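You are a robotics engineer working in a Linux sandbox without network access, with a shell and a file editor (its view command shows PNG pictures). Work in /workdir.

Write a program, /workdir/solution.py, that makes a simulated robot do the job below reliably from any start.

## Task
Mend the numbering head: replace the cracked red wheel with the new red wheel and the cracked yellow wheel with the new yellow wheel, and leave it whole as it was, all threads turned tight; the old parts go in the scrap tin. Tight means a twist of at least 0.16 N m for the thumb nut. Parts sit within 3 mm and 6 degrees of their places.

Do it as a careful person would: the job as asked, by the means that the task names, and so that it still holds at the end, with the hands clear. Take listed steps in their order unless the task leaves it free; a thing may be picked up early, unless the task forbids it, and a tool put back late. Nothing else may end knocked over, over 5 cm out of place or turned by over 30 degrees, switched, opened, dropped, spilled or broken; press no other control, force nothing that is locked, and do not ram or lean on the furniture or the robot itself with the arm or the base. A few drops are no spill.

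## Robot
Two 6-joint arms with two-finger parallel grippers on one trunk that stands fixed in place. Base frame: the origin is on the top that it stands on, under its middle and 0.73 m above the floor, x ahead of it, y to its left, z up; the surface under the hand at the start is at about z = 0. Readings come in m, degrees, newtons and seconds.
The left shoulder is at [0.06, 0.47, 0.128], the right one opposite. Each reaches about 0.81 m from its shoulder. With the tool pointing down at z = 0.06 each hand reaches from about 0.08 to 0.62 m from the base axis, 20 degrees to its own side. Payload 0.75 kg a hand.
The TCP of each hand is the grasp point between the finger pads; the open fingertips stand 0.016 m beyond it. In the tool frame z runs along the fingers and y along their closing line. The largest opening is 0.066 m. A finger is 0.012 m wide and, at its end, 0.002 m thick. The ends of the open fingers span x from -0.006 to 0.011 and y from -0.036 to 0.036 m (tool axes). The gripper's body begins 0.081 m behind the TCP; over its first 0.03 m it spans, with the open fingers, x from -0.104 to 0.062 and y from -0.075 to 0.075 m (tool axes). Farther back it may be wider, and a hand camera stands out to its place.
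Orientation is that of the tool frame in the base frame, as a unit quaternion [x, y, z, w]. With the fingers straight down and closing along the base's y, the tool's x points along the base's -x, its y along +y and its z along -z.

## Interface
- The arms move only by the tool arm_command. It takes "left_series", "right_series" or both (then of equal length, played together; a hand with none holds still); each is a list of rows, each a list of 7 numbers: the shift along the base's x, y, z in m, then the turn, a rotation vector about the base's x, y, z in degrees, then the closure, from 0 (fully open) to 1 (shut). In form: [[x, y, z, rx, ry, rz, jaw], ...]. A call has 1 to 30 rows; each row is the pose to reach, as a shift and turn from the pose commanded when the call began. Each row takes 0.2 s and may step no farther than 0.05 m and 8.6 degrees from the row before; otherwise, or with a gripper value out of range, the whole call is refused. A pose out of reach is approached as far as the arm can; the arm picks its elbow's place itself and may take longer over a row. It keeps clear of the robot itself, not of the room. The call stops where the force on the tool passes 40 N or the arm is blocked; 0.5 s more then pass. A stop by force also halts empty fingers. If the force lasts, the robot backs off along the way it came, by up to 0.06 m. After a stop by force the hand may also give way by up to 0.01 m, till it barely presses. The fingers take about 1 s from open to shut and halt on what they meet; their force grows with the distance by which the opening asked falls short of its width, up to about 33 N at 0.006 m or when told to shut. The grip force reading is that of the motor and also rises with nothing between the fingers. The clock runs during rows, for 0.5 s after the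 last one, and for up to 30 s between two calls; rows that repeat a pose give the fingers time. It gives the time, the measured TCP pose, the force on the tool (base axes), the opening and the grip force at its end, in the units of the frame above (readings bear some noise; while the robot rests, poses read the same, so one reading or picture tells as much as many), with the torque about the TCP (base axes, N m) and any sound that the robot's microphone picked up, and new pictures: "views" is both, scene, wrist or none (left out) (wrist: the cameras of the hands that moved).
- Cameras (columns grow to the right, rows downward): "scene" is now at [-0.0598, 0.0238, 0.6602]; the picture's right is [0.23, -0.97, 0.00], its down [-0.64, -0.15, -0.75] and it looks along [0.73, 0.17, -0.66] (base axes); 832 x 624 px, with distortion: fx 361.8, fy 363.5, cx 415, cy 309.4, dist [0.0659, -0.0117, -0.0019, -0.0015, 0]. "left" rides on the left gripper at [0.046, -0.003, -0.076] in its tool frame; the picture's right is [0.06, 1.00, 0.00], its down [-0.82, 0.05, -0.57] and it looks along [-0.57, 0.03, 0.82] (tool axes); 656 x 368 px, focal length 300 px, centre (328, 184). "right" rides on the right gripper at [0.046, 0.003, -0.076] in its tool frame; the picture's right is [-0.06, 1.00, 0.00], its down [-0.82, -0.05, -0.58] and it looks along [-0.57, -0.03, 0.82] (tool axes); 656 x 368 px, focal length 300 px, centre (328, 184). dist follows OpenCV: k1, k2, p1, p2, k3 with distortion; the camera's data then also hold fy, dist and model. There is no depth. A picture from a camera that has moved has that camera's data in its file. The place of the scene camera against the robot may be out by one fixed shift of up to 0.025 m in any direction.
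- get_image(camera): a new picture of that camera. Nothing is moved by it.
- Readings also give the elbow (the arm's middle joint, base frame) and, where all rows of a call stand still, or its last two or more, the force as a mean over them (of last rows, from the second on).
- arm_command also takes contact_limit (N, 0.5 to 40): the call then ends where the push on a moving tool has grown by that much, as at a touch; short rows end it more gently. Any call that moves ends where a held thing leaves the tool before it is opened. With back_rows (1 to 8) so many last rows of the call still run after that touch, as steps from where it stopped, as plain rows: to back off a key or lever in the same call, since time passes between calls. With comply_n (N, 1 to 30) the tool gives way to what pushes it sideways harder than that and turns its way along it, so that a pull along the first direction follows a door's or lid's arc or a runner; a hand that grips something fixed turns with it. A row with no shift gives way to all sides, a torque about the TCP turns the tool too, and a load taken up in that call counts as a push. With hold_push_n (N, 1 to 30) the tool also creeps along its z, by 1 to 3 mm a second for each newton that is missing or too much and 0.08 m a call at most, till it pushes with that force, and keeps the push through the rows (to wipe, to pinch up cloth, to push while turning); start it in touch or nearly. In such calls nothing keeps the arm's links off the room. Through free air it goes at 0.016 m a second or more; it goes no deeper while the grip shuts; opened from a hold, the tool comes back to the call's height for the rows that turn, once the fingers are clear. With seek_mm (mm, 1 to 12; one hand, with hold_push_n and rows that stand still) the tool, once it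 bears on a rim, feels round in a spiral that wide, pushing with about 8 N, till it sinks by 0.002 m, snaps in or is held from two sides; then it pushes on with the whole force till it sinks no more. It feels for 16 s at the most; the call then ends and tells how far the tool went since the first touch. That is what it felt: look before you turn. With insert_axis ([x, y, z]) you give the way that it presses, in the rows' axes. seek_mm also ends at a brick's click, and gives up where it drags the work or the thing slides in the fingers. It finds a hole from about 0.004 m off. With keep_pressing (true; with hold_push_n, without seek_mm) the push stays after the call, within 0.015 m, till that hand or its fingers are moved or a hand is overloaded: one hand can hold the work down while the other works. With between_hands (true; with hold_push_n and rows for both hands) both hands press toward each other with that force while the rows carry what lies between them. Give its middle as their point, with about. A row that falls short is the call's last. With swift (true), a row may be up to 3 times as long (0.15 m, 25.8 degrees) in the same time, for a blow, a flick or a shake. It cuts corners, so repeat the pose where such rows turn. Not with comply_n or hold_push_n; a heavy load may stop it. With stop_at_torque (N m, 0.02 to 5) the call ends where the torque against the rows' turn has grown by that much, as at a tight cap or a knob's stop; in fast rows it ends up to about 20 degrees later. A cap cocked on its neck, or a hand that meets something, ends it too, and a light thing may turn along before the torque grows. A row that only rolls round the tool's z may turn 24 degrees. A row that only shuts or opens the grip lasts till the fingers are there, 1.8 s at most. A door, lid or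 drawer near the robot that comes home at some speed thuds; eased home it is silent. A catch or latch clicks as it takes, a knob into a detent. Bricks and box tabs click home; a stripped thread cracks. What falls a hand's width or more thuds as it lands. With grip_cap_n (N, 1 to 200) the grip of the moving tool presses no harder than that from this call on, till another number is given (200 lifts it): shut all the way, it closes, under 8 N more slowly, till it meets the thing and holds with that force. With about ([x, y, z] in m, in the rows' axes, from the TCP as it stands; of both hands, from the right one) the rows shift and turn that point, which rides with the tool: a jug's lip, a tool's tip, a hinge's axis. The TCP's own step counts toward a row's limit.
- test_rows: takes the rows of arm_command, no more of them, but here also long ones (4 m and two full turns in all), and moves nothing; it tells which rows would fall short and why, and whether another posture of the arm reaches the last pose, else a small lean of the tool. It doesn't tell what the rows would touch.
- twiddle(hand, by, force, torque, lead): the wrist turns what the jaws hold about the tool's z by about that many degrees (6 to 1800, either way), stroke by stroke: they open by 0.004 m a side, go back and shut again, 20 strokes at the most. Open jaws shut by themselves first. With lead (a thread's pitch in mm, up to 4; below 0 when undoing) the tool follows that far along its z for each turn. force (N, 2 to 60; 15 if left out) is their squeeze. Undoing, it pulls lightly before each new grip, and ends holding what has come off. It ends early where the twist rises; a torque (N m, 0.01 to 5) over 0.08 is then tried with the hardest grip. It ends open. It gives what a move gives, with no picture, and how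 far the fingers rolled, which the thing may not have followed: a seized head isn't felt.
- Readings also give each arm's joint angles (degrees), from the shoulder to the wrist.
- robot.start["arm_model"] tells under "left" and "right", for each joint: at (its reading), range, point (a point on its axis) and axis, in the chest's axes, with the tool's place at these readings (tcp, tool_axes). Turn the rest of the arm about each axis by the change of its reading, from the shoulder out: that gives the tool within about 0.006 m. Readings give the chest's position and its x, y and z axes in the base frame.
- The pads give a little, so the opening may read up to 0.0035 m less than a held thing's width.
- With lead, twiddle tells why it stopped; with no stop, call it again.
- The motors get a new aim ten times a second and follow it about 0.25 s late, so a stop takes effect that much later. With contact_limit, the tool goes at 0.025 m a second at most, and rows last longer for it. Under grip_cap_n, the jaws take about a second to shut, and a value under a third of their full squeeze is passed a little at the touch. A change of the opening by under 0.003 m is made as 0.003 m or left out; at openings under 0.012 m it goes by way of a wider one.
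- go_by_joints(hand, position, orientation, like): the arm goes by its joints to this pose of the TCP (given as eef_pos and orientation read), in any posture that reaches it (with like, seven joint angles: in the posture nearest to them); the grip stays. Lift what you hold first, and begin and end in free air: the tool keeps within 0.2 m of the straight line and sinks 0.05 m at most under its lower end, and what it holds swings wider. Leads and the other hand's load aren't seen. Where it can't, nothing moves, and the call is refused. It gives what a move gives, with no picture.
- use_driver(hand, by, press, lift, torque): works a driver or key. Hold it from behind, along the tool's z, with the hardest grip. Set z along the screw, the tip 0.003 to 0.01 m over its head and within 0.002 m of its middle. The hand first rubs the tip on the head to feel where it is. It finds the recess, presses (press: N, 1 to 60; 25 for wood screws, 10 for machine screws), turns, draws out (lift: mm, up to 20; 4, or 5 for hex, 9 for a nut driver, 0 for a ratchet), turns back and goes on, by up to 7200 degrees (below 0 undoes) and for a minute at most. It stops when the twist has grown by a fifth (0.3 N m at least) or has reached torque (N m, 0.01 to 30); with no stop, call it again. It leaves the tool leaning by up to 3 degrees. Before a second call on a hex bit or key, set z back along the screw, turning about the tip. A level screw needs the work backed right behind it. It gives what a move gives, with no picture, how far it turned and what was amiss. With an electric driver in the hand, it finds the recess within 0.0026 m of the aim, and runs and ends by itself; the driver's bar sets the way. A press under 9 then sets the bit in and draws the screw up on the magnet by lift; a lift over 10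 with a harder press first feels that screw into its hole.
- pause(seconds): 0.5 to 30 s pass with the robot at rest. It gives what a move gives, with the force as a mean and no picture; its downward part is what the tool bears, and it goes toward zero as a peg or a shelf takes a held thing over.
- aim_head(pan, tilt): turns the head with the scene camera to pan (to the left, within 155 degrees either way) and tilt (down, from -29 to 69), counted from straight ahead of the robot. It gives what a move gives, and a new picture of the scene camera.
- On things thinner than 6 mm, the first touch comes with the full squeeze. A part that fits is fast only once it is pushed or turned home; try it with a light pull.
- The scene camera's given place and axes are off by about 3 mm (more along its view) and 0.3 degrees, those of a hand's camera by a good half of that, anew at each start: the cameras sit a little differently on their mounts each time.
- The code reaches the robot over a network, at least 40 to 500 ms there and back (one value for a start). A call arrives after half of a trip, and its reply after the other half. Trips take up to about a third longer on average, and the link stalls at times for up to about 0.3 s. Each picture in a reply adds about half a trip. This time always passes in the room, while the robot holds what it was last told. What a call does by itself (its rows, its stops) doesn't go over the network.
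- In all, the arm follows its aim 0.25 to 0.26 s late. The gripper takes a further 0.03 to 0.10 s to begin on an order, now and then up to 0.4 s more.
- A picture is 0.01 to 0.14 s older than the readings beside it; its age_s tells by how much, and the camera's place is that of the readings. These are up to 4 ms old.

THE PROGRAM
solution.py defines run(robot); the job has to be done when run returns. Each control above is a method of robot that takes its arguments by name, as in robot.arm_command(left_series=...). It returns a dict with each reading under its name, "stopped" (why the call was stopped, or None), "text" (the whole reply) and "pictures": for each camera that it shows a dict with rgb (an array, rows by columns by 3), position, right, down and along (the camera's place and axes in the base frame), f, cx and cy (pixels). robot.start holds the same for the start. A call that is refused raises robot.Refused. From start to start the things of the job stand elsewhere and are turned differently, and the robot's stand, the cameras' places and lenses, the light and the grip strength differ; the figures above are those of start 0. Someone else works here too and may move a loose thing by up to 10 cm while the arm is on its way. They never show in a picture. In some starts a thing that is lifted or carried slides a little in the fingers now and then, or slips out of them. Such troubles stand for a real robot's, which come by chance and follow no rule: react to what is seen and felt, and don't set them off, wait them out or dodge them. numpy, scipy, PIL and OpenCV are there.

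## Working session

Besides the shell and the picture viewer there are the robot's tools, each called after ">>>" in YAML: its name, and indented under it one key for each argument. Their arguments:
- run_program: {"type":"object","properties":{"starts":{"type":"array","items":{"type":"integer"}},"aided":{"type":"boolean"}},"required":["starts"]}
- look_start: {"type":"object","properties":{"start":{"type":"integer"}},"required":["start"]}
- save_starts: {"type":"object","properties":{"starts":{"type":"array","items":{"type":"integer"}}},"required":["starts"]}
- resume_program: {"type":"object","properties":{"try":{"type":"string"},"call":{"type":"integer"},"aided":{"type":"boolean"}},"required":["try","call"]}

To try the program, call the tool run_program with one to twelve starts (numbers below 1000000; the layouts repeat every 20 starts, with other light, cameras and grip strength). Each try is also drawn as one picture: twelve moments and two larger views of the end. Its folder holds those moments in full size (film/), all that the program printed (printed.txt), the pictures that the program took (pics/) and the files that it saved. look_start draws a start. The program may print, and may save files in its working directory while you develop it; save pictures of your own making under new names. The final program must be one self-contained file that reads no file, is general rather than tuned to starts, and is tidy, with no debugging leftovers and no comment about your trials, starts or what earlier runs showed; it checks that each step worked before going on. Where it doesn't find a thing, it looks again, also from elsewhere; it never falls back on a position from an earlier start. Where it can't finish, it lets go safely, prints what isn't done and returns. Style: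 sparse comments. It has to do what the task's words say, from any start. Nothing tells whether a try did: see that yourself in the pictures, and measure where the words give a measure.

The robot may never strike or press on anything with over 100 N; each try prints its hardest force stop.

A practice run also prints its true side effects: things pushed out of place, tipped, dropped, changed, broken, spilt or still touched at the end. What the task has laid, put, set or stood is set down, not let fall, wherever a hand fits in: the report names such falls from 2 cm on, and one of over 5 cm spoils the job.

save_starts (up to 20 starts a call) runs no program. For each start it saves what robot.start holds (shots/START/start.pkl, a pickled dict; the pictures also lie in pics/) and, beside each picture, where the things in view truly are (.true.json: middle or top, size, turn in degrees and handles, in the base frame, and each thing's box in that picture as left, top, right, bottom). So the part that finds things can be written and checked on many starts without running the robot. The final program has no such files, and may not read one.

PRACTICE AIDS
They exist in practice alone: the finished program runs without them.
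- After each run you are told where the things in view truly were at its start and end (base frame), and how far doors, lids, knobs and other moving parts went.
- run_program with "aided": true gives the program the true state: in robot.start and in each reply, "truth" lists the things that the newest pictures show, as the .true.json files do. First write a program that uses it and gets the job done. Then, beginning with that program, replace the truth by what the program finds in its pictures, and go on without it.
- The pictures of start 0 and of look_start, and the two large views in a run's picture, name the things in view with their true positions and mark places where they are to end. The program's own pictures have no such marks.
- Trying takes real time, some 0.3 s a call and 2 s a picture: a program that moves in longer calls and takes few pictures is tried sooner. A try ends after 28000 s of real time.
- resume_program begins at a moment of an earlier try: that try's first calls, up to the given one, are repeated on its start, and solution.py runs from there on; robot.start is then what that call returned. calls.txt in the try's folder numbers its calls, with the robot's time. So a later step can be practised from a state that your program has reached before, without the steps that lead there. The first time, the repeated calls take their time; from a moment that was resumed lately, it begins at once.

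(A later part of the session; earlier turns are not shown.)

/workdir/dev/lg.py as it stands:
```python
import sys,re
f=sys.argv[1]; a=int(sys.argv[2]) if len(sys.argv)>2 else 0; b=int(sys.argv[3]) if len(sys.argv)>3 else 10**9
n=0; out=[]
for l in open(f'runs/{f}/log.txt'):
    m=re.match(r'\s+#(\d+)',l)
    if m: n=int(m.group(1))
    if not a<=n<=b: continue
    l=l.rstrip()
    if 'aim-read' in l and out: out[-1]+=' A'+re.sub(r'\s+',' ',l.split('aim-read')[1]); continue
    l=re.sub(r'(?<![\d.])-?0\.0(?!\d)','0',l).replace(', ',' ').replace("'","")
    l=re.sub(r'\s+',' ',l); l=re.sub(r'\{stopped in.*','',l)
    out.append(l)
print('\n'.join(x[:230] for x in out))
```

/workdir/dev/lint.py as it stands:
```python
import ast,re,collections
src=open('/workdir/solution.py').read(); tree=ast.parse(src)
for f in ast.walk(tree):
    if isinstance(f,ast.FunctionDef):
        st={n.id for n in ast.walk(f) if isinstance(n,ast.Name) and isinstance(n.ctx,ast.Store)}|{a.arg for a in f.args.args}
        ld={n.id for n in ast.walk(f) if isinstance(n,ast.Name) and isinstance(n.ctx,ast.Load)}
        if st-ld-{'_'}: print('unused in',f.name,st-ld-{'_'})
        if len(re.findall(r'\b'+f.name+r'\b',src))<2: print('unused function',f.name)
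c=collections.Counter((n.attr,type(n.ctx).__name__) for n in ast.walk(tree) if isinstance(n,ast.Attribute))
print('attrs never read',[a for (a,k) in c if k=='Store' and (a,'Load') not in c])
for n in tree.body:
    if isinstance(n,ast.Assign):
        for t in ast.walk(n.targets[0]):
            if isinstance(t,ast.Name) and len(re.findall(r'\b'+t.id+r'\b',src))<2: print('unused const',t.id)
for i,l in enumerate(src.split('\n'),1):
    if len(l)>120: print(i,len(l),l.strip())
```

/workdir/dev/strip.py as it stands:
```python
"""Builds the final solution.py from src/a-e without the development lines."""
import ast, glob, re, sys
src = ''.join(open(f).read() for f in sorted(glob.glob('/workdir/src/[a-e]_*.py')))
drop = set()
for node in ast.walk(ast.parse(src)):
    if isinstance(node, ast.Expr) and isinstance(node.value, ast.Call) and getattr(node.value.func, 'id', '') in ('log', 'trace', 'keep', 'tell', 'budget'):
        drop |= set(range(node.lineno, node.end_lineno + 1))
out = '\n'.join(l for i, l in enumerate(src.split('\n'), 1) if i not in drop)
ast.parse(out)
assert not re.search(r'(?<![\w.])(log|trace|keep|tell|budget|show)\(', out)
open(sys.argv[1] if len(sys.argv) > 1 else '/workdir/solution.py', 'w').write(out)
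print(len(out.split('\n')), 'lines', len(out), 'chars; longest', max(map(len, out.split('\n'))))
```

```bash
cd /workdir && cat src/c_hand.py src/z_log.py
```

```text
FINGER = np.array([[12.8, 13.1, -8.7], [8.0, 0.55, 17.1], [-2.2, 0.3, 16.0], [-17.6, 4.5, -28.7]]) * MM
TIP = 0.016
SPAN = 0.066


def gripper(opening):
    """Points on the outside of the fingers, the body and the camera, in the tool's frame."""
    fingers = [[i * x, j * (opening / MM / 2 + y), z] for i in (-1, 0, 1) for j in (-1, 1)
               for x, y, z in ((8, 2, 16), (11, 7, 5), (15, 13, -9), (22, 25, -40), (28, 36, -65))]
    fingers += [[i * x, j * opening / MM / 2, z] for i in (-1, 1) for j in (-1, 0, 1)
                for x, z in ((20, -30), (24, -50))]
    body = [[x, y, -81] for x in np.linspace(-104, 40, 10) for y in np.linspace(-75, 75, 11) if x > -45 or abs(y) < 50]
    rest = [[62, y, -62] for y in (-12, 0, 12)] + [[x, y, -111] for x in (-40, 0, 40) for y in (-105, 105)]
    return np.array(fingers + body + rest) * MM


class Hand:
    """One arm. read is the pose it reports, aim the one it was last sent, T the reading less its known tilt.

    hold is the pose of the held part in the tool's frame, taken that pose when it was gripped."""

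    def __init__(self, robot, side):
        self.robot, self.side = robot, side
        model = robot.start['arm_model'][side]
        shoulder, elbow, wrist = np.array(model['point'])[[1, 3, 5]]
        self.shoulder = shoulder + robot.start['chest position']
        self.arm = np.linalg.norm(elbow - shoulder) + np.linalg.norm(wrist - elbow) - 0.010
        self.length = np.linalg.norm(model['tcp'] - wrist)
        self.note(robot.start)
        self.aim = self.read.copy()
        self.jaw = 0.0
        self.skew = np.eye(3)
        self.mount = inv(self.read) @ View(robot.start['pictures'][side]).T
        self.parked = self.calibrated = self.anchored = False
        self.part = self.hold = self.taken = None
        self.full, self.balks = 0.0, 0

    def note(self, reply):
        mine = {key[len(self.side) + 1:]: value for key, value in reply.items() if key.startswith(self.side)}
        self.read = pose(mine['eef_pos'], Rotation.from_quat(mine['orientation']).as_matrix())
        self.width, self.joints = mine['gripper_width'], list(mine['joint angles'])
        self.force = np.array(mine.get('mean force', mine['contact_force']))
        self.torque = np.array(mine['wrist_torque'])
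        return reply

    def bearing(self, T):
        return math.degrees(math.atan2(T[1, 3] - self.shoulder[1], T[0, 3] - self.shoulder[0]))

    def twist(self, T):
        """The wrist's roll at a pose."""
        return wrap(heading(T[:3, :3] @ DOWN) - self.bearing(T))

    def lack(self, T):
        """How far a pose lies out of reach."""
        return np.linalg.norm(T[:3, 3] - self.length * T[:3, 2] - self.shoulder) - self.arm

    def within_reach(self, T):
        """The pose, leaned outward as little as the arm's reach allows."""
        nod = rot(rot([0, 0, self.bearing(T)]) @ [0, -0.5, 0])
        for _ in range(70):
            if self.lack(T) > 0:
                T = pose(T[:3, 3], nod @ T[:3, :3])
        return T

    @property
    def error(self):
        Z = rot([0, 0, self.bearing(self.read)])
        return Z @ self.skew @ Z.T

    @property
    def T(self):
        return pose(self.read[:3, 3], self.error @ self.read[:3, :3])

    def level(self, upright, trust=1.0):
        """Learns the tilt of the readings from the seen axis of something that stands upright."""
        Z = rot([0, 0, self.bearing(self.read)])
        self.skew = Z.T @ rot(trust * np.degrees(np.cross(upright, [0, 0, 1]))) @ self.error @ Z

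    def off(self, goal):
        goal = self.within_reach(pose(goal[:3, 3], self.error.T @ goal[:3, :3]))
        return goal[:3, 3] - self.read[:3, 3], rotvec(goal[:3, :3] @ self.read[:3, :3].T)

    def shift(self, d=(0, 0, 0), w=(0, 0, 0), step=0.03, turn=8.0, rest=0, **options):
        """Moves the aim; returns why the move was stopped, if it was."""
        d, w = np.array(d, float), np.array(w, float)
        n = math.ceil(max(np.linalg.norm(d) / step, np.linalg.norm(w) / turn, 1e-6))
        if n + rest > 30:
            return (self.shift(d / 2, w / 2, step, turn, **options)
                    or self.shift(d / 2, w / 2, step, turn, rest, **options))
        return self.play([np.r_[d, w] * k / n for k in [*range(1, n + 1), *[n] * rest]], **options)

    def play(self, path, **options):
        rows = [[*map(float, row), self.jaw] for row in path]
        reply = self.note(self.robot.arm_command(**{self.side + '_series': rows}, **options))
        stop, d, w = reply['stopped'], rows[-1][:3], rows[-1][3:6]
        self.anchored &= not any('out of reach' in key for key in reply)
        self.aim = pose(self.aim[:3, 3] + d, rot(w) @ self.aim[:3, :3])
        if stop:
            self.aim = pose(self.read[:3, 3], self.read if 'measured one' in stop else self.aim)
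        log('       aim-read', (self.aim - self.read)[:3, 3] / MM, rotvec(self.aim[:3, :3] @ self.read[:3, :3].T))
        if self.part and (self.width < self.full - 0.008 or 'left the tool' in (stop or '')):
            raise Trouble(f'the {self.part.name} slipped from the fingers')
        if stop and ('passed its limit' in stop or 'blocked' in stop):
            raise Trouble(f'the {self.side} hand ran into something')
        return stop

    def anchor(self):
        """Sends the arm to about where it reads, so that its aim is known and it can roll on the spot."""
        aim = self.within_reach(up(0.008) @ self.read)
        self.note(self.robot.go_by_joints(hand=self.side, position=aim[:3, 3].tolist(), like=self.joints,
                                          orientation=Rotation.from_matrix(aim[:3, :3]).as_quat().tolist()))
        self.aim, self.anchored = aim, True

    def roll(self, by, turn=23.0, **options):
        return self.shift(w=-by * self.aim[:3, 2], turn=turn, **options)

    def wobble(self, by):
        tilts = (1, 0), (0, 0), (-1, 0), (0, 1), (0, 0), (0, -1), (0, 0)
        self.play([[0, 0, 0, by * x, by * y, 0] for x, y in tilts for _ in range(3 if x or y else 1)])

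    def rise(self, z):
        for _ in range(4):
            if self.read[2, 3] < z - 0.008:
                self.shift(*self.off(up(z + 0.008 - self.read[2, 3]) @ self.T))

    def spread(self, width):
        """Sets the opening for the moves that follow."""
        self.jaw = float(np.clip(1 - width / SPAN, 0, 1))

    def release(self, width):
        self.part, self.balks = None, 0
        self.spread(width)
        self.shift()
        if self.width < min(width, SPAN) - 0.003:
            self.shift(rest=1)

    def shut(self, force):
        self.jaw = 1.0
        self.shift(rest=1, grip_cap_n=force)

    def go(self, goal, step=0.04):
        by = self.twist(goal) - self.twist(self.T) + self.bearing(goal) - self.bearing(self.T)
        spare = 8 * max(apart(goal, self.T) / step, 4)
        if abs(by) > spare:
            self.roll(np.clip(by, -165 - self.twist(self.T), 165 - self.twist(self.T)))
        return self.shift(*self.off(goal), step=step)

    def settle(self, goal, tol=0.0012, ztol=0.002, wtol=1.5, tries=5, short=0.0):
        """Corrects the aim by the readings until the hand is at the goal. Rising is jerky, so too low is better.

        short: how far above the goal the hand may come to rest on something."""
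        stuck = 0
        for _ in range(tries):
            d, w = self.off(goal)
            level = -ztol < d[2] < 2.2 * ztol
            if level and np.hypot(*d[:2]) < tol and np.linalg.norm(w) < wtol:
                break
            z = self.read[2, 3]
            dz = min(d[2], 0) if level else 0.95 * d[2] + 0.002 * stuck * np.sign(d[2])
            self.shift([*0.85 * d[:2], dz], 0.85 * w, step=0.025)
            if self.force[2] > 6 and 0 < self.read[2, 3] - goal[2, 3] < short:
                break
            if self.force[2] > 10:
                raise Trouble(f'something is in the way of the {self.side} hand')
            stuck = not level and (self.read[2, 3] - z) / d[2] < 0.2

    def fingers(self, view, mount):
        return [view.project(apply(inv(mount), (FINGER + [0, self.width / 2, 0]) * [1, sign, 1])) for sign in (-1, 1)]

    def look(self):
        view = View(self.robot.get_image(camera=self.side)['pictures'][self.side])
        view.T = self.T @ self.mount
        for (c, a, b, d), x in zip(self.fingers(view, self.mount), (-50, 700)):
            view.cover([(x, c[1] - 5), c, a, b, d, b + 4 * (d - b), (x, 900)])
        return view

    def calibrate(self):
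        """Finds the camera's true place on the hand from the outline of the fingers."""
        view = self.look()

        def marks(x):
            out = []
            for line in self.fingers(view, pose(x) @ self.mount):
                for a, b in zip(line, line[1:]):
                    t = (b - a) / np.linalg.norm(b - a)
                    out.append(np.c_[a + np.outer(np.linspace(0.1, 0.85, 20), b - a), [[-t[1], t[0]]] * 20])
            return np.vstack(out)

        def refined(shift):
            def miss(x):
                return ((marks(x) - m)[:, :2] * m[:, 2:]).sum(1) - at[best]

            for reach in (12, 6, 3, 2):
                m = marks(shift)
                at, strength = edge_peaks(view, m[:, :2], m[:, 2:], reach)
                best = np.arange(len(m)), (strength * np.exp(-0.5 * (at / reach) ** 2)).argmax(1)
                shift = least_squares(lambda x: miss(x) * strength[best], shift,
                                      loss='cauchy', f_scale=reach / 4, x_scale=MM).x
            return shift, np.mean(strength[best] * np.exp(-miss(shift) ** 2))

        shift, q = max((refined(np.array([x, 0, z]) * MM) for x in (-3, 0, 3) for z in (-6, -2, 2, 6)), key=quality)
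        log('mount', self.side, shift / MM, q)
        self.mount = pose(shift) @ self.mount
        self.calibrated = q > 0.72


import pickle, time, traceback, os
np.set_printoptions(precision=2, suppress=True, linewidth=220)
_LOG = open('log.txt', 'a')
_N = {'call': 0, 'truth': None}
def log(*a):
    print(*[round(float(x), 3) if isinstance(x, (float, np.floating)) else x for x in a], file=_LOG, flush=True)
def show(T):
    return None if T is None else [round(float(v), 1) for v in (*T[:3, 3] * 1000, *np.degrees(T[:2, 2]), heading(T if T[2, 2] > 0 else T[:3, :3] @ DOWN))]
def tell(*names):
    if _N['truth']: log('TRUTH', [(t['name'], t['centre'], t['yaw'], t['tilt']) for t in _N['truth'] if t['name'] in names and 'tilt' in t])
class Spy:
    def __init__(self, robot):
        self.r = robot; self.start = robot.start; self.Refused = robot.Refused; _N['truth'] = robot.start.get('truth')
        if len(self.start.get('pictures') or {}) < 3:
            self.start = dict(self.start, pictures={c: robot.get_image(camera=c)['pictures'][c] for c in ('left', 'right')})
    def __getattr__(self, name):
        f = getattr(self.r, name)
        def call(**kw):
            _N['call'] += 1
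            try:
                r = f(**kw)
            except self.Refused as e:
                log('  #%d REFUSED' % _N['call'], name, str(e)[:300]); raise
            if r.get('truth') is not None and r.get('pictures'): _N['truth'] = r['truth']
            if 't' in r and name != 'get_image':
                for side in ('left', 'right'):
                    rows = kw.get(side + '_series')
                    if rows or kw.get('hand') == side:
                        R = Rotation.from_quat(r[side + '_orientation']).as_matrix()
                        z = R[:, 2]
                        log('  #%d %.0f' % (_N['call'], r['t']), side[0].upper(), ('%dr' % len(rows), np.r_[np.array(rows[-1][:3]) * 1000, rows[-1][3:6]].round(1).tolist()) if rows else name,
                            '> p', (np.array(r[side + '_eef_pos']) * 1000).round(1).tolist(), 'z', np.degrees(z[:2]).round(1).tolist(), 'y%.1f' % heading(R @ DOWN), 'F', np.round(r.get(side + '_mean force', r[side + '_contact_force']), 1).tolist(), 'T%.2f' % r[side + '_wrist_torque'][2],
                            'w%.1f/%.0f' % (r[side + '_gripper_width'] * 1000, r[side + '_gripper_force']), rows and {k: v for k, v in kw.items() if 'series' not in k} or '', r['stopped'] or '',
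                            {k: v for k, v in r.items() if not k.startswith(('left_', 'right_', 'chest', 'head', 'text', 'truth', 'pictures', 'left joints', 'right joints', 'stopped')) and k != 't'} or '')
            for p in (r.get('pictures') or {}).values(): p['n'] = _N['call']
            return r
        return call
_View = View.__init__
def _view(self, pic):
    _View(self, pic); self.n = pic.get('n', 0); self.pic = {k: v for k, v in pic.items() if k != 'rgb'}; self.raw = pic['rgb']; self.truth = _N['truth']
View.__init__ = _view
def keep(view, **meta):
    os.makedirs('v', exist_ok=True)
    f = 'v/%04d' % view.n
    if not os.path.exists(f + '.png'): cv2.imwrite(f + '.png', view.raw[..., ::-1])
    with open(f + '.pkl', 'ab') as o: pickle.dump(dict(meta, pic=view.pic, T=view.T, truth=view.truth, free=cv2.imencode('.png', view.free)[1]), o)
def trace(view, name, solids, W, s, q, **meta):
    uv = outline(view, solids, W, s)[1]
    keep(view, name=name, W=W, s=s, q=q, uv=uv[view.is_free(uv)].astype(np.float32), **meta)
    log('  see', view.n, name, 'q%.2f' % q, show(W))
def budget():
    _N['bad'] = _N.get('bad', 0) + 1
    if _N['bad'] > BUDGET: raise RuntimeError('budget')
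BUDGET = 10
_run = run
def run(robot):
    t0, c0 = time.time(), time.process_time()
    try:
        _run(Spy(robot))
    except Exception:
        log(traceback.format_exc()); print(traceback.format_exc()[-80:])
    log('REAL', time.time() - t0, 'CPU', time.process_time() - c0, time.strftime('%X'))
```

```bash
cd /workdir && cat src/d_bench.py
```

```text
# Hue, its spread and the least saturation, all against the baize.
RED, YELLOW, BLUE, BRASS = (25, 35, 0.6), (92, 44, 0.4), (-128, 40, 0.3), (80, 48, 0.3)
LEANS, STANDS = 15, 65


class Part:
    """A part of the head; lengths are design mm. at is its pose while it lies loose, near where it got lost."""

    def __init__(self, name, shape, seat, colour=None, cracked=False):
        self.name, self.shape, self.seat, self.colour, self.cracked = name, shape, seat, colour, cracked
        self.solids = shape()
        self.middle = self.solids[0].points.mean(0)
        self.over = up(max(solid.points[:, 2].max() for solid in self.solids)) @ pose(R=DOWN)
        # Width between the pads, the fingertips' height and place, points on the top face, grips, symmetry.
        self.width, self.tips, self.x, self.face, self.yaws, self.period = {
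            wheel: (41.85, 3.5, 0, circle(16, 11.5, 14), range(-162, 180, 36), 36),
            plate: (46, 2.5, 6, circle(14, 10, 10), (180, 0), 360),
            nut: (26.9, 5.5, 0, circle(8.5, 16, 10), range(-162, 180, 36), 1)}[shape]
        self.level, self.turn = seat, 0.0
        self.at = self.near = None
        self.oriented = True
        self.overturned = self.on_edge = self.scrapped = False

    @property
    def seated(self):
        return self.shape is nut or abs(self.level - self.seat) < PITCH / 2 and abs(self.turn) < 3.8

    def seen_at(self, W, overturned):
        """Keeps count of a wheel's digits as long as it has not been moved."""
        if self.shape is wheel and self.at is not None:
            turn = wrap(heading(W) - heading(self.at))
            W = W @ yawed(wrap(turn, 36) - turn)
            self.oriented &= apart(W, self.at) < 0.02 and abs(wrap(turn, 36)) < 11
        self.at, self.near, self.on_edge = W, None, lean(W) > STANDS
        self.overturned = overturned and not self.cracked and not self.on_edge

    def lost_at(self, W):
        self.at, self.near, self.on_edge, self.oriented = None, W, False, self.shape is not wheel

    def grip(self, yaw, s, pitch=0):
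        slant = rot([0, pitch, 0])
        return down(yaw, [self.x * MM * s, 0, self.tips * MM + 0.008 * abs(slant[2, 0])]) @ pose(R=slant) @ up(-TIP)

    def grips(self, s, pitch=0):
        return [self.grip(yaw, s, pitch) for yaw in self.yaws]

    def propped(self, turns, s):
        """Its poses after each of some turns, with its middle over the origin and its lowest corner on the floor."""
        corners = self.solids[0].points
        return [pose(-s * np.r_[R[:2] @ self.middle, (corners @ R[2]).min()], R) for R in map(rot, turns)]

    def stances(self, s):
        """The poses in which it can stand on edge."""
        return self.propped([(0, 90, 0), (0, -90, 0), (90, 0, 0)][:3 if self.shape is plate else 1], s)

    def opening(self, s):
        return self.width * MM * s + (0.013 if self.shape is nut else 0.018)


def tin(length, width):
    """The four walls of the tin."""
    section = ((0, 21), (1.2, 21), (5, 3.5), (1.5, 0))
    ends = [[[i * (length / 2 - a), j * (width / 2 - 9), z] for a, z in section for j in (-1, 1)] for i in (-1, 1)]
    sides = [[[i * (length / 2 - 9), j * (width / 2 - a), z] for a, z in section for i in (-1, 1)] for j in (-1, 1)]
    return [Solid(points) for points in ends + sides]


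def flattened(part):
    """A wheel or nut that leans on something or stands on its rim is taken as if it lay flat, a little lower."""
    leans = lean(part.at) > LEANS
    if leans and part.shape is plate:
        return part.at @ up(0.002)
    W = up(-0.003 * leans) @ levelled(part.at, [0, 0, 0.006])
    return yawed(facing(part.at) + 18, W[:3, 3]) if part.on_edge else W


def glyph(digit):
    img = cv2.putText(np.zeros((120, 120), np.uint8), str(digit), (20, 100), cv2.FONT_HERSHEY_SIMPLEX, 3.5, 255, 10)
    if digit == 1:
        cv2.line(img, (38, 100), (80, 100), 255, 10)
    x, y, w, h = cv2.boundingRect(img)
    img = cv2.resize(img[y:y + h, x:x + w], (26, 37), interpolation=cv2.INTER_AREA)
    return cv2.GaussianBlur(np.pad(img, 4).astype(np.float32), (0, 0), 1.5)


def read_digits(view, W, s):
    """The wheel's pose with its 9 toward x, how well the digits match, and the lead over the next reading."""
    u, z = np.mgrid[7.2:-7.3:-0.25, 0:11.6:0.25]
    glyphs = [[ink * glyph(digit) for digit in range(10)] for ink in (1, -1)]
    score, total = np.zeros((2, 10)), 1e-6
    for face in range(10):
        F = W @ yawed(36 * (face + 1))
        X = apply(F, np.dstack([0 * u + 20.9, u, z]) * MM * s)
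        eye, uv = view.T[:3, 3] - X.mean((0, 1)), view.pixels(X)
        weight = F[:3, 0] @ eye / np.linalg.norm(eye) - 0.15
        if weight > 0 and view.is_free(uv).all():
            patch = sample(view.rgb, uv)[..., :2].mean(2).astype(np.float32)
            match = [[cv2.matchTemplate(patch, g, cv2.TM_CCOEFF_NORMED).max() for g in row] for row in glyphs]
            score += weight * np.roll(match, -face, 1)
            total += weight
    score = score.max(0) / total
    second, best = np.sort(score)[-2:]
    return W @ yawed(-36 * score.argmax()), best, best - second


def face_map(view, W, s):
    """A grid on a wheel's top face, as complex numbers, and its pixels."""
    x, y = np.mgrid[-25:25:0.25, -25:25:0.25]
    return x + 1j * y, view.pixels(apply(W, np.dstack([x, y, 0 * x + 11.55]) * MM * s))


def is_cracked(view, W, s):
    grid, uv = face_map(view, W, s)
    red = sample(view.rgb, uv)[..., 0].copy()
    face = (np.abs(np.abs(grid) - 15.8) < 3) & view.is_free(uv)
    lines = (red < 0.85 * cv2.medianBlur(red, 17) - 3) & face
    log('  crack', lines.sum() / (face.sum() + 1))
    return lines.sum() > 0.015 * face.sum()


def squared(view, W, s):
    """A wheel's pose, turned so that its ten sides run along the edges in the picture."""
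    grid, uv = face_map(view, W, s)
    gx, gy = np.gradient(cv2.GaussianBlur(sample(view.tone, uv), (0, 0), 2), axis=(0, 1))
    g = ((gx + 1j * gy) ** 2).sum(2)
    radial = np.real(g * np.conj(grid) ** 2) > 0.6 * np.abs(g * grid ** 2)
    g = g[(np.abs(np.abs(grid) - 21.2) < 1.6) & radial & view.is_free(uv)]
    return W @ yawed(np.angle((np.sqrt(np.abs(g)) * np.exp(5j * np.angle(g))).sum(), deg=True) / 10)


class Bench:
    """What lies where, and how to tell it in a picture."""

    def __init__(self):
        self.s = 0.96
        self.white = Part('white wheel', wheel, 30)
        self.old_red = Part('cracked red wheel', wheel, 30 + PITCH, RED, cracked=True)
        self.blue = Part('blue wheel', wheel, 30 + 2 * PITCH, BLUE)
        self.old_yellow = Part('cracked yellow wheel', wheel, 30 + 3 * PITCH, YELLOW, cracked=True)
        self.plate = Part('end plate', plate, 85.3)
        self.nut = Part('thumb nut', nut, 95.3, BRASS)
        self.red = Part('red wheel', wheel, self.old_red.seat, RED)
        self.yellow = Part('yellow wheel', wheel, self.old_yellow.seat, YELLOW)
        self.red.oriented = self.yellow.oriented = False
        self.stack = [self.white, self.old_red, self.blue, self.old_yellow, self.plate, self.nut]
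        self.parts = self.stack + [self.red, self.yellow]
        self.board = self.half = self.head = self.tin = None
        self.tin_size = np.array([128, 86])

    def on_shaft(self, level, turn=0.0):
        return self.head @ yawed(turn, [0, 0, level * MM * self.s])

    def on_board(self, xy, yaw=0.0):
        return yawed(yaw, [xy[0], xy[1], self.head[2, 3]])

    def head_solids(self, count=None):
        return FRAME + [solid for part in self.stack[:count]
                        for solid in part.shape(part.seat if part.seated else part.level)]

    def place(self, part):
        return self.on_shaft(part.level, part.turn) if part in self.stack else flattened(part)

    def board_points(self, margin, step):
        x, y = (np.arange(margin - half, half - margin, step) for half in self.half)
        return apply(self.board, [[a, b, 0] for a in x for b in y])

    def beyond(self, points):
        """How far points lie outside the board."""
        return (np.abs(apply(inv(self.board), points)[..., :2]) - self.half).max(-1)

    def astray(self, points):
        """How far points lie outside the board and the bare table before it, between the arms' feet."""
        table = np.maximum(self.beyond(points + [0.15, 0, 0]), np.abs(points[..., 1]) - 0.31)
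        return np.minimum(self.beyond(points), table)

    def blank(self, view, solids, W):
        """Takes solids out of what is searched in a picture."""
        uv = view.pixels(apply(W, np.vstack([solid.points for solid in solids]) * self.s))
        view.cover(cv2.convexHull(uv.clip(-9000, 9000).astype(np.float32))[:, 0])

    def in_tin(self, W):
        return bool((np.abs((inv(self.tin) @ W)[:2, 3]) < self.tin_size * MM / 2 - 0.008).all())

    def over_block(self, point):
        return bool((np.abs(apply(inv(self.head), point)) < BLOCK * self.s)[:2].all())

    def clearance(self, points, without=None):
        """The least distance of each set of points from the things on the board and the space under them.

        Low down beside and behind the board, where other things stand, it is taken to be next to none."""
        borne = without and without.at is not None and self.over_block(apply(without.at, without.middle * self.s))
        things = [(self.head, self.s, FRAME[1:] if borne else FRAME), (self.tin, 1, tin(*self.tin_size))]
        things += [(self.on_shaft(part.level) if part in self.stack else part.at, self.s, part.solids[:1])
                   for part in self.parts if part is not without]
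        leeway = np.interp(points[..., 2] - self.head[2, 3], (0.06, 0.13), (0.025, 0.11))
        gap = leeway - self.astray(points)
        gap = np.maximum(gap, 0.004 + gap / 20)
        for W, s, solids in things:
            if W is not None:
                local, under = apply(inv(W), points), [0, 0, lean(W) < LEANS]
                for solid in solids:
                    out = np.maximum(solid.points.min(0) * s - under - local, local - solid.points.max(0) * s)
                    gap = np.minimum(gap, np.linalg.norm(out.clip(0), axis=-1) + out.max(-1).clip(max=0))
        return gap.min(-1)

    def room(self, points, part):
        """How far each set of points lies from the board's rim and from the other things on it."""
        return np.minimum(self.clearance(points, part), -0.01 - self.beyond(points).max(-1))

    def paint(self, view, part):
        """A picture that is 1 where the view has the part's colour. Brass may glare white."""
        _, red, yellow = cv2.split((view.tone - view.median_tone(self.board_points(0.02, 0.015))).astype(np.float32))
        if part.colour is None:
            return (4 - 10 * np.hypot(red, yellow)).clip(0, 1)
        hue, spread, least = part.colour
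        off = np.abs(wrap(np.degrees(np.arctan2(yellow, red)) - hue))
        match = ((spread - off) / 10).clip(0, 1) * (2 * np.hypot(red, yellow) / least - 1).clip(0, 1)
        return np.maximum(match, (part.colour is BRASS) & (view.rgb[..., :2].min(2) > 215))

    def find_board(self, view):
        x, y = np.mgrid[0.08:0.62:0.002, -0.7:0.7:0.002]
        tone = cv2.GaussianBlur(sample(view.tone, view.pixels(np.dstack([x, y, 0 * x + 0.006]))), (0, 0), 1)
        warm, near = tone[..., 1] + tone[..., 2], (abs(x - 0.33) < 0.15) & (abs(y) < 0.55)
        off = tone - np.median(tone[near & (warm < np.percentile(warm[near], 40))], 0)
        grey = (np.hypot(off[..., 1], off[..., 2]) < 0.11) & (abs(off[..., 0]) < 0.6)
        grey = cv2.morphologyEx(grey.astype(np.uint8), cv2.MORPH_OPEN, np.ones((9, 9), np.uint8))
        count, label, stats, _ = cv2.connectedComponentsWithStats(grey)
        if count < 2 or stats[1:, 4].max() < 12000:
            return False
        baize = label == 1 + stats[1:, 4].argmax()
        middle, size, yaw = cv2.minAreaRect(np.c_[x[baize], y[baize]].astype(np.float32) * 1000)
        self.board = yawed(yaw + 90 * (size[0] < size[1]), [middle[0] * MM, middle[1] * MM, 0.006])
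        self.half = np.sort(size)[::-1] * MM / 2 + 0.008
        return True

    def places(self, view, part, near, radius):
        """Likely places of a loose part in a picture, the likeliest first."""
        def unlikely(points):
            if part.on_edge and part.shape is plate:
                return self.room(points[..., None, :], part) < 0.02
            return np.interp(self.astray(points), (0.015, 0.05, 0.13, 0.15), (0, 0.3, 0.3, 1))

        others = [other.at for other in self.parts if other is not part and other.at is not None]
        for other in self.stack:
            self.blank(view, other.solids, self.on_shaft(other.level))
        turns = range(0, 360, 15) if part.on_edge else range(0, part.period, 12)
        stances = part.stances(self.s) if part.on_edge else [pose()]
        paint = self.paint(view, part), part.face * MM * self.s
        found = search(view, part.solids, levelled(near), self.s, radius, turns, paint, unlikely, 4, stances)
        log('  places', part.name, [(round(a, 2), show(W)[:2]) for a, W in found])
        return [W for score, W in found if score > 0.15 and all(apart(W, other) > 0.025 for other in others)]

    def coloured(self, view, part, W):
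        uv = view.pixels(apply(W, np.array([part.face, part.face * [1, 1, 0.4]]) * MM * self.s))
        free = view.is_free(uv)
        return ((sample(self.paint(view, part), uv) * free).sum(1) > 0.5 * free.sum(1)).all()

    def lacks_hub(self, view, part, W):
        """Whether a coloured wheel shows its plain underside."""
        hub, face = (view.median_tone(apply(W, ring * MM * self.s)) for ring in (circle(7.3, 13.6), part.face))
        return part.shape is wheel and part.colour is not None and np.hypot(*(hub - face)[1:]) < 0.13

    def shows_collar(self, view, part, W):
        """Whether the mouth of the nut's bore stands above its knurled body."""
        if part.shape is not nut:
            return False
        flush, raised = (agreement(view, part.solids[2:], W @ up(z), self.s) for z in (0, 0.0036))
        log('  collar', raised - flush)
        return raised > flush + 0.12

    def refine(self, view, part, starts, tilt=2.0):
        """The best fit of a loose part from several first guesses."""
        pivot = [0, 0, 0.01]
        W, _ = max((fit(view, part.solids, start, self.s, (0.015, (tilt, tilt, 10)), (8, 4, 2), pivot)
                    for start in starts), key=quality)
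        return self.polish(view, part, W, 0.01, tilt / 2, pivot)

    def polish(self, view, part, W, shift, tilt, pivot=(0, 0, 0)):
        W, turn = (squared(view, W, self.s), 0.05) if part.shape is wheel and lean(W) < STANDS else (W, 10)
        solids = part.solids[::2] if self.lacks_hub(view, part, W) else part.solids
        return fit(view, solids, W, self.s, (shift, (tilt, tilt, turn)), (3, 2, 2), pivot)

    def merit(self, view, part, result):
        return quality(result) + agreement(view, part.solids, result[0], self.s)

    def lying(self, view, part, spot):
        """The fit of a part that lies flat at a spot or leans on something there."""
        W, q = self.refine(view, part, [spot @ yawed(a) for a in (-12, -6, 0, 6, 12, 18)])
        if part.shape is nut or part.shape is plate and self.astray(spot[:3, 3]) > 0.025:
            return W, q
        tipped = [spot @ up(0.006) @ pose(R=rot(axis)) @ yawed(a, [0, 0, -0.006])
                  for axis in circle(28, 0, 8) for a in (-12, 0, 12)]
        if part.shape is plate:
            tipped = [search(view, part.solids, spot, self.s, 0.03, range(-12, 13, 6),
                             stances=part.propped([22 * axis, 40 * axis], self.s))[0][1] for axis in circle(1, 0, 8)]
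        leaning, better = self.refine(view, part, tipped, tilt=10)
        return (leaning, better) if better > q + 0.08 and LEANS < lean(leaning) < STANDS else (W, q)

    def standing(self, view, part, spot):
        """The fit of a part that stands on edge at a spot, or None. A wall or a rim may look like the plate."""
        stances = part.stances(self.s)
        starts = [search(view, part.solids, spot, self.s, 0.025, range(a, a + 60, 15), stances=stances)[0][1]
                  for a in range(0, 360, 60)]
        W, q = max((fit(view, part.solids, start, self.s, (0.01, 5), (8, 4, 2, 2), [0, 0, 0.008]) for start in starts),
                   key=lambda result: self.merit(view, part, result))
        sure = part.shape is not plate or q > 0.68 and self.room(apply(W, part.solids[0].points * self.s), part) > 0.015
        return (W, q) if q > 0.6 and sure else None

    def resting(self, view, part, spot):
        """The fit of a part that lies or stands at a spot."""
        lying = self.lying(view, part, spot)
        if self.astray(spot[:3, 3]) > 0 or part.shape is plate and not part.on_edge:
            return lying
        standing, least = self.standing(view, part, spot), max(self.merit(view, part, lying) + 0.1, 1.2)
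        return standing if standing and self.merit(view, part, standing) > least else lying

    def footing(self, view, point):
        """Where a thing rests that shows at a point on the board: there, or on the block before that point."""
        ray = view.T[:3, 3] - point
        raised = point + ray * BLOCK[2] * self.s / ray[2]
        return raised if self.over_block(raised) else point

    def perch(self, view, part):
        """The pose of a part that has fallen onto the head and stayed there, or None."""
        deck = self.on_shaft(part.seat) @ pose([0.008, 0, 0])
        paint = self.paint(view, part), part.face * MM * self.s
        fits = [self.lying(view, part, self.on_shaft(SHAFT_TOP - 8, part.turn))]
        for stances in [pose()], part.stances(self.s):
            W = search(view, part.solids, deck, self.s, 0.032, range(0, 360, 15), paint, stances=stances)[0][1]
            fits.append(self.resting(view, part, pose([*apply(W, part.middle * self.s)[:2], deck[2, 3]], deck)))
        for W, q in sorted(fits, key=lambda result: -self.merit(view, part, result)):
            trace(view, 'perch ' + part.name, part.solids, W, self.s, q)
            log('  perch', self.merit(view, part, (W, q)), self.coloured(view, part, W), show(inv(self.head) @ W))
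            if self.merit(view, part, (W, q)) > (1.2 if part.colour else 1.31) and self.coloured(view, part, W):
                return W
        return None

    def recognise(self, view, part, near, radius):
        """The pose of a loose part in a hand's picture, or None. In an unlikely place it has to match better."""
        for guess in self.places(view, part, near, radius):
            point = np.r_[apply(guess, part.middle * self.s * part.on_edge)[:2], near[2, 3]]
            W, q = self.resting(view, part, yawed(heading(guess), self.footing(view, point)))
            trace(view, part.name, part.solids, W, self.s, q, near=near)
            likely = self.astray(W[:3, 3]) < 0.015 and (part.colour is not None or apart(W, near) < 0.03)
            clear = q > 0.58 and self.merit(view, part, (W, q)) > (1.1 if likely else 1.33)
            loose = apart(W, self.head) > (0.045 if part.shape is plate else 0.02)
            if clear and loose and self.coloured(view, part, W) and -0.03 < W[2, 3] - self.head[2, 3] < 0.055:
                return W
        return None

    def see_on_shaft(self, view, part, levels):
        """Measures how high and how turned a part sits on the shaft; False if it is not there."""
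        play = 0.0007, 0.0007, 0.004
        starts = [self.on_shaft(level, part.turn + turn) for level in levels for turn in (-10, 0, 10)]
        W, _ = max((fit(view, part.solids, start, self.s, (play, (0.5, 0.5, 8)), (8, 4, 2)) for start in starts),
                   key=quality)
        W, q = self.polish(view, part, W, play, 0.5)
        trace(view, part.name, part.solids, W, self.s, q)
        if q < 0.48 or apart(W, self.head) > 0.004 or not (part is self.nut or self.coloured(view, part, W)):
            return False
        part.level = (W[2, 3] - self.head[2, 3]) / MM / self.s
        part.turn = wrap(heading(W) - heading(self.head), part.period)
        log('  on shaft', part.name, part.level, part.turn, apart(W, self.head) / MM)
        return True

    def find_tin(self, view):
        """Finds the tin anywhere on the board, and its size."""
        def barred(points):
            return (self.beyond(points) > -0.02) | (np.linalg.norm(points - self.head[:3, 3], axis=-1) < 0.1)

        self.blank(view, self.head_solids(), self.head)
        middle = self.on_board(self.board[:2, 3], heading(self.board))
        found = search(view, tin(*self.tin_size), middle, 1, 0.35, range(0, 180, 10), handicap=barred, count=5)
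        log('  places tin', [(round(a, 2), show(W)[:2]) for a, W in found])
        sizes = [(length, width) for length in (120, 128, 136) for width in (80, 86, 92)]
        fits = [(*fit(view, tin(*size), start, 1, ((0.01, 0.01, 0.001), (0.5, 0.5, 4)), (3, 2)), score, size)
                for score, start in found for size in sizes]
        W, q, score, size = max(fits, key=lambda entry: entry[1] + entry[2])
        trace(view, 'tin', tin(*size), W, 1, q)
        if q + score < 1.08:
            return False
        self.tin, self.tin_size = levelled(W), np.array(size)
        return True
```

```bash
cd /workdir && python dev/strip.py && python dev/lint.py; cmp solution.py dev/final_043.py; python dev/lg.py 043_start147 425 475 | cut -c1-230
```

```text
1657 lines 79620 chars; longest 120
attrs never read []
 #425 684 L (4r [0.7 -1.8 -87.0 0.1 0.1 0.3]) > p [303.8 326.8 91.8] z [-0.6 -1.0] y-144.0 F [-0.7 -0.1 0.5] T-0.04 w37.5/0 A [-3.01 0.05 -7.67] [ 0.93 -0.15 -0.13]
 see 426 thumb nut q0.77 [300.4 327.1 14.2 2.1 2.1 16.7]
 collar -0.189
 #427 686 L (2r [-2.7 0.4 -36.2 0.1 0.5 -1.1]) > p [300.2 327.1 55.2] z [-1.0 -0.9] y-144.5 F [0.2 0.3 1.7] T0.05 w37.5/0 A [-2.1 0.2 -7.26] [ 0.95 -0.09 -0.74]
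 see 428 thumb nut q0.79 [300.3 326.7 12.7 3.3 3.1 17.2]
 collar -0.174
 #429 688 L (1r [0.4 -0.1 -19.0 0.1 0.1 -0.3]) > p [299.9 325.8 36.7] z [-1.4 -1.0] y-145.6 F [0.9 -1.3 0.6] T0.00 w37.5/0 A [-1.43 1.42 -7.75] [ 1.11 -0.28 0.03]
 #430 689 L (1r [0.6 1.0 -1.5 0.2 -0.1 0.6]) > p [299.8 326.2 34.4] z [-1.1 -1.1] y-145.4 F [-0.5 0.2 1.2] T-0.02 w37.5/0 A [-0.7 2.05 -6.93] [ 1.3 -0.14 0.54]
 #431 691 L (2r [0 0 0 0 0 0]) > p [299.5 326.4 33.6] z [-1.3 -0.9] y-145.2 F [0.2 0.3 1.1] T-0.01 w24.6/33 {grip_cap_n: 40} A [-0.4 1.85 -6.13] [ 1.12 -0.32 0.29]
 taken [-1.3 0 -20.9 0.1 0 162.0]
== bring thumb nut
 #432 693 L (5r [0 0 148.7 0 0 0]) > p [297.1 327.9 172.7] z [-2.8 -0.2] y-144.9 F [-1.0 0.4 -1.0] T-0.01 w24.6/33 A [2. 0.35 3.42] [ 0.4 -1.87 0.04]
 #433 696 L (11r [0 0 0 4.1 -1.0 242.0]) > p [296.6 327.4 177.1] z [-3.0 1.5] y95.8 F [-1.9 1.0 -1.7] T-0.03 w24.6/33 A [ 2.5 0.85 -0.98] [-1.19 -2.06 1.34]
 #434 698 L (4r [-43.3 -139.1 -2.8 -2.2 -1.8 1.3]) > p [256.0 193.4 173.8] z [-1.2 -0.2] y98.4 F [-0.7 2.0 -2.3] T0.00 w24.6/33 A [-0.24 -4.29 -0.52] [-1.8 -2.05 0.09]
 held [0.1 -0.1 -24.1 0.1 0 162.6] loose q0.84 [-0.1 -0.1 -24.1 1.3 0.2 163.0]
 see 435 held thumb nut q0.84 [256.2 193.6 149.7 -0.3 0 -99.0]
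 see 435 head q0.79 [345.1 202.2 8.8 -1.7 -0.8 -100.2]
 #436 700 L (3r [86.7 4.6 0.5 0 0.3 -1.4]) > p [338.4 195.7 172.0] z [-1.5 -0.5] y97.3 F [-1.6 1.2 -2.0] T0.02 w24.6/33 A [ 4.03 -1.97 1.73] [-1.53 -2.06 -0.17]
 #437 701 L (1r [3.6 2.0 -20.6 0.1 -0.1 -0.2]) > p [345.0 193.3 158.3] z [-0.8 -1.1] y96.6 F [1.0 -1.3 0.8] T0.03 w24.6/33 A [ 1.06 2.41 -5.17] [-0.87 -1.47 0.31]
 #438 702 L (1r [-2.0 4.0 -7.6 0.6 0.5 0.4]) > p [343.4 196.9 150.0] z [-1.3 -0.6] y96.8 F [-0.5 -0.5 1.4] T0.00 w24.6/33 A [ 0.67 2.82 -4.45] [-0.75 -1.51 0.45]
 held [0.1 0 -24.1 0.1 0 162.2] loose q0.82 [-0.2 -0.1 -23.9 1.3 1.0 160.1]
 see 439 held thumb nut q0.82 [343.4 197.0 125.9 0 0.2 -101.0]
 #440 704 L (1r [-0.5 0.9 -11.9 0.2 0 0.5]) > p [343.1 198.2 138.4] z [-1.4 -0.3] y97.3 F [-0.4 0.3 0.1] T-0.02 w24.6/33 A [ 0.46 2.47 -4.79] [-0.88 -1.5 0.47]
 #441 705 L (1r [-0.2 -0.1 -4.0 -0.1 0 0.1]) > p [343.4 197.8 134.4] z [-1.4 -0.3] y97.4 F [0.4 0.3 1.6] T-0.04 w24.6/33 A [-0.02 2.76 -4.79] [-0.93 -1.48 0.44]
 rel [0.1 0.6 101.1 0.1 0 0] level 109.814 seat 102.5
 #442 706 L (1r [-0.4 0.1 -4.0 -0.1 0 0]) > p [343.3 197.1 132.0] z [-1.4 -0.3] y97.2 F [-0.4 -1.0 8.5] T-0.04 w24.3/33 A [-0.28 3.59 -6.39] [-0.99 -1.47 0.61]
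 rel [0.8 0.7 98.7 0.1 0 -0.2] level 107.207 seat 102.5
 #443 724 L (4r [0 0 0 0 0 0]) > p [343.5 196.9 131.5] z [-1.0 -1.4] y97.1 F [-0.8 -1.7 6.6] T-0.40 w24.3/33 {hold_push_n: 6 seek_mm: 3} {the left tool went since the first touch: [0.0001 -0.0001 -0.0005]} A [-0.48 3.79 -5.89] [ 0
 #444 725 L (1r [0 0 -4.0 0.5 0.2 0.2]) > p [343.5 197.0 131.5] z [-0.8 -1.6] y97.2 F [2.6 -6.3 10.9] T-0.23 w24.0/33 A [-0.48 3.69 -9.89] [ 0.78 -0.68 0.77]
 rel [1.3 1.2 98.2 -1.0 -0.8 -0.2] level 106.666 seat 102.5
 #445 742 L (4r [0 0 0 0 0 0]) > p [342.6 194.4 130.8] z [-0.3 1.0] y101.2 F [1.5 2.1 6.7] T-0.39 w24.0/34 {hold_push_n: 6 seek_mm: 3} {the left tool went since the first touch: [-0.0006 -0.0029 -0.0007]} A [ 0.42 6.29 -9.19] [-1.
 #446 743 L (1r [0 0 -4.0 -0.7 0.6 -1.9]) > p [342.7 194.4 130.7] z [-0.3 0.4] y101.2 F [6.3 5.2 10.0] T-0.06 w24.0/33 A [ 0.32 6.29 -13.09] [-1.95 0.38 -5.09]
 rel [3.2 0.9 97.4 1.0 -1.0 3.8] level 105.803 seat 102.5
 #447 760 L (4r [0 0 0 0 0 0]) > p [338.5 193.6 130.5] z [-0.5 0] y101.6 F [4.2 3.2 6.5] T-0.04 w24.0/33 {hold_push_n: 6 seek_mm: 4.5} {the left tool went since the first touch: [-0.004 -0.0007 -0.0002]} A [ 4.52 7.09 -12.89] [-1.
 #448 761 L (1r [0 0 4.0 0 0 0]) > p [338.5 193.6 130.5] z [-0.5 0] y101.4 F [7.8 0.7 5.2] T0.05 w23.7/33 A [ 4.52 7.09 -8.89] [-1.54 0.16 -5.34]
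 #449 762 L (1r [0 0 4.0 0 0 0]) > p [337.8 193.8 130.8] z [-0.6 -0.1] y101.4 F [7.3 -1.8 0.9] T0.03 w23.7/33 A [ 5.22 6.89 -5.19] [-1.53 -0.01 -5.34]
 #450 764 L (1r [0.2 -0.1 4.0 0 0 0]) > p [334.6 193.6 131.8] z [-1.4 0.3] y101.3 F [6.4 -1.2 -3.7] T0.03 w23.7/33 A [ 8.65 7.02 -2.19] [-1.89 -0.75 -5.16]
 #451 765 L (1r [1.3 0 4.0 0 0 0]) > p [329.5 191.3 134.3] z [-2.2 0.5] y100.9 F [4.0 1.0 -1.1] T0.00 w22.8/33 A [15.05 9.32 -0.69] [-2.17 -1.57 -4.74]
 #452 766 L (1r [3.0 0.8 4.0 0 0 0]) > p [327.5 191.3 137.8] z [-3.0 0.7] y100.7 F [-1.0 0.6 -1.2] T0.03 w21.6/33 A [20.05 10.09 -0.19] [-2.37 -2.31 -4.57]
 #453 767 L (1r [3.7 0.8 14.0 0 0 0]) > p [329.5 189.1 150.5] z [-3.1 0.8] y100.2 F [-0.9 0.9 -2.2] T0.04 w21.6/33 A [21.72 13.05 1.11] [-2.45 -2.39 -4.08]
 #454 768 L (1r [11.3 7.6 -12.4 -1.1 -1.4 -2.4]) > p [344.0 194.3 144.5] z [-1.4 -0.9] y97.9 F [0.6 -0.8 -0.5] T0.01 w21.6/33 A [18.52 15.43 -5.32] [-1.74 -2.13 -4.14]
 #455 769 L (1r [-1.0 3.2 -6.7 0.4 0 -0.4]) > p [341.8 197.1 136.8] z [-1.7 -0.5] y97.4 F [1.1 -1.9 0.1] T0.06 w21.6/33 A [19.7 15.79 -4.34] [-1.75 -2.37 -4.05]
 #456 770 L (1r [0.8 0.8 0 0.1 -0.2 0]) > p [342.4 197.7 135.3] z [-1.4 -0.3] y97.3 F [1.6 -2.3 0.8] T0.03 w21.6/33 A [19.95 15.97 -2.84] [-1.85 -2.28 -3.96]
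 #457 772 L (1r [0.2 0.2 -4.0 -0.1 0 0.1]) > p [342.9 197.9 133.6] z [-1.1 -0.6] y97.4 F [2.1 -1.8 -0.2] T0.07 w21.6/33 A [19.68 15.96 -5.14] [-1.67 -2.02 -3.99]
 rel [0.1 0.3 100.3 -0.1 -0.3 0] level 108.944 seat 102.5
 #458 773 L (1r [-0.1 0.1 -4.0 0.1 0.1 0]) > p [342.7 198.6 130.5] z [-1.1 -0.6] y97.4 F [1.7 -1.5 -0.2] T0.01 w21.6/33 A [19.82 15.33 -6.04] [-1.62 -1.87 -3.98]
 rel [-0.5 -0.1 97.2 -0.1 -0.3 0] level 105.577 seat 102.5
 #459 774 L (1r [0 0 -4.0 0.1 0.1 0]) > p [343.0 198.1 128.5] z [-0.8 -0.8] y97.4 F [0.1 -0.5 -0.2] T0.03 w21.6/33 A [19.52 15.83 -8.04] [-1.33 -1.48 -3.97]
 rel [0 0.4 95.2 -0.2 -0.6 0] level 103.405 seat 102.5
 #460 775 L (1r [0 0 -2.8 0.2 0.3 0]) > p [343.1 198.1 128.2] z [-0.8 -0.8] y97.2 F [0.4 -0.6 0.5] T0.02 w21.6/33 A [ 19.42 15.83 -10.57] [-1.17 -1.19 -3.8 ]
 rel [0 0.5 94.9 -0.2 -0.6 -0.2] level 103.079 seat 102.5
 #461 776 L (1r [0 0 -2.5 0.2 0.3 0.1]) > p [343.3 198.0 127.8] z [-0.9 -1.0] y97.5 F [0.5 -0.6 4.8] T0.02 w21.3/33 A [ 19.22 15.93 -12.7 ] [-0.76 -0.99 -4.04]
 rel [0.1 0.7 94.5 -0.5 -0.6 0.1] level 102.644 seat 102.5
== screw
 #462 780 L (13r [0 0 0 -0.1 -9.2 -297.2]) > p [338.4 181.9 119.3] z [0.8 -4.6] y-105.8 F [-0.5 0.1 -0.7] T-0.04 w20.1/33 {hold_push_n: 7 stop_at_torque: 0.12} stopped in row 10 (left hand): the torque grew by the amount asked; th
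 #463 782 L (1r [0 0 0 0 0 0]) > p [338.6 181.8 119.3] z [0.8 -4.6] y-105.6 F [-0.9 0.6 -0.8] T0.02 w38.1/0 A [-0.2 0.1 0. ] [ 0. -0.01 -0.16]
 #464 783 L (3r [0 0 63.0 0 0 0]) > p [339.4 181.1 174.2] z [0.1 -3.9] y-105.5 F [0.5 0.7 -0.8] T-0.01 w38.1/0 A [-1. 0.8 8.06] [-0.66 -0.65 -0.23]
== grasp thumb nut left [0 0 21.5 0 0 -147.5]
 #465 786 L (10r [0 0 0 -2.9 17.5 217.0]) > p [340.3 180.2 183.3] z [-1.7 -3.5] y111.4 F [-0.7 0.6 -0.5] T-0.05 w38.1/0 A [-1.9 1.7 -1.04] [-1.06 -2.44 0.59]
 #466 787 L (1r [2.4 18.0 -9.0 3.0 -0.3 0.7]) > p [344.6 194.5 173.8] z [-1.5 -1.0] y112.8 F [0.9 -1.2 1.0] T-0.02 w38.1/0 A [-3.77 5.38 -0.59] [-0.6 -2.57 -0.24]
 see 467 head q0.46 [349.3 192.5 9.0 0.3 -0.8 -105.7]
TROUBLE the head is not where it was
===== tighten the thumb nut
 #468 789 L (1r [0 0 0 0 0 0]) > p [344.2 195.7 172.6] z [-1.5 -0.6] y112.8 F [1.6 -1.6 0.3] T0.01 w38.1/0 A [-3.37 4.18 0.61] [-0.91 -2.63 -0.24]
 #469 791 L (6r [0 0 0 2.6 -3.7 -136.6]) > p [347.3 198.7 171.8] z [1.2 0.7] y-22.5 F [2.4 -2.0 1.0] T0.03 w66.0/0 A [-6.47 1.18 1.41] [-2.22 0.08 -1.66]
 #470 792 L (1r [-4.6 -0.5 2.5 -1.3 2.5 -1.4]) > p [339.9 195.9 173.0] z [-1.1 -0.6] y-25.1 F [0.7 -0.9 0.6] T0.00 w66.0/0 A [-3.64 3.45 2.67] [-2.25 0.42 -0.35]
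 see 471 head q0.77 [330.7 199.8 9.1 0.1 -1.2 -112.1]
 head [330.9 197.4 9.1 0 0 -112.1] skew [ 1.12 -0.86 -0. ]
 see 471 thumb nut q0.40 [331.3 196.8 105.1 0 -0.1 -114.8]
 see 471 perch thumb nut q0.80 [336.8 171.7 97.0 -1.7 0.2 -112.3]
 perch 1.601 True [21.6 15.1 87.9 0.4 -1.7 -0.2]
 grip [0 0 162.0] room 0.004
 grip [18.6 6.1 18.0] room 0.004
 grip [-11.5 -15.9 54.0] room 0.007
== grasp thumb nut left [0 0 21.5 0 0 162.0]
 #472 797 L (4r [0 0 0 2.0 3.7 74.6]) > p [336.7 198.6 177.0] z [-3.1 -0.3] y49.1 F [-1.4 1.2 -1.0] T-0.02 w38.1/0 A [-0.44 0.75 -1.33] [-2.52 -1.63 0.31]
 #473 798 L (1r [-0.1 -26.9 -2.9 0.1 -1.7 0.6]) > p [337.6 174.9 173.8] z [-1.9 -0.4] y50.3 F [-2.6 2.2 -0.3] T-0.06 w38.1/0 A [-1.44 -2.44 -1.02] [-2.35 -2.13 -0.39]
 #474 799 L (2r [-0.8 -2.7 -35.4 0.2 -0.4 -0.5]) > p [340.5 169.6 144.9] z [-0.6 -0.9] y50.1 F [0.4 -0.9 0.3] T0.00 w38.1/0 A [-5.18 0.15 -7.53] [-1.63 -1.22 -0.71]
 #475 800 L (1r [-3.3 1.8 -7.9 0.7 0.7 -0.3]) > p [337.8 171.5 135.9] z [-1.0 -0.1] y49.9 F [1.0 0.3 1.4] T-0.01 w38.1/0 A [-5.79 0.04 -6.47] [-1.82 -0.9 -0.88]
 see 476 thumb nut q0.79 [337.4 171.3 94.1 0.1 -1.4 -110.6]
 collar -0.229
```

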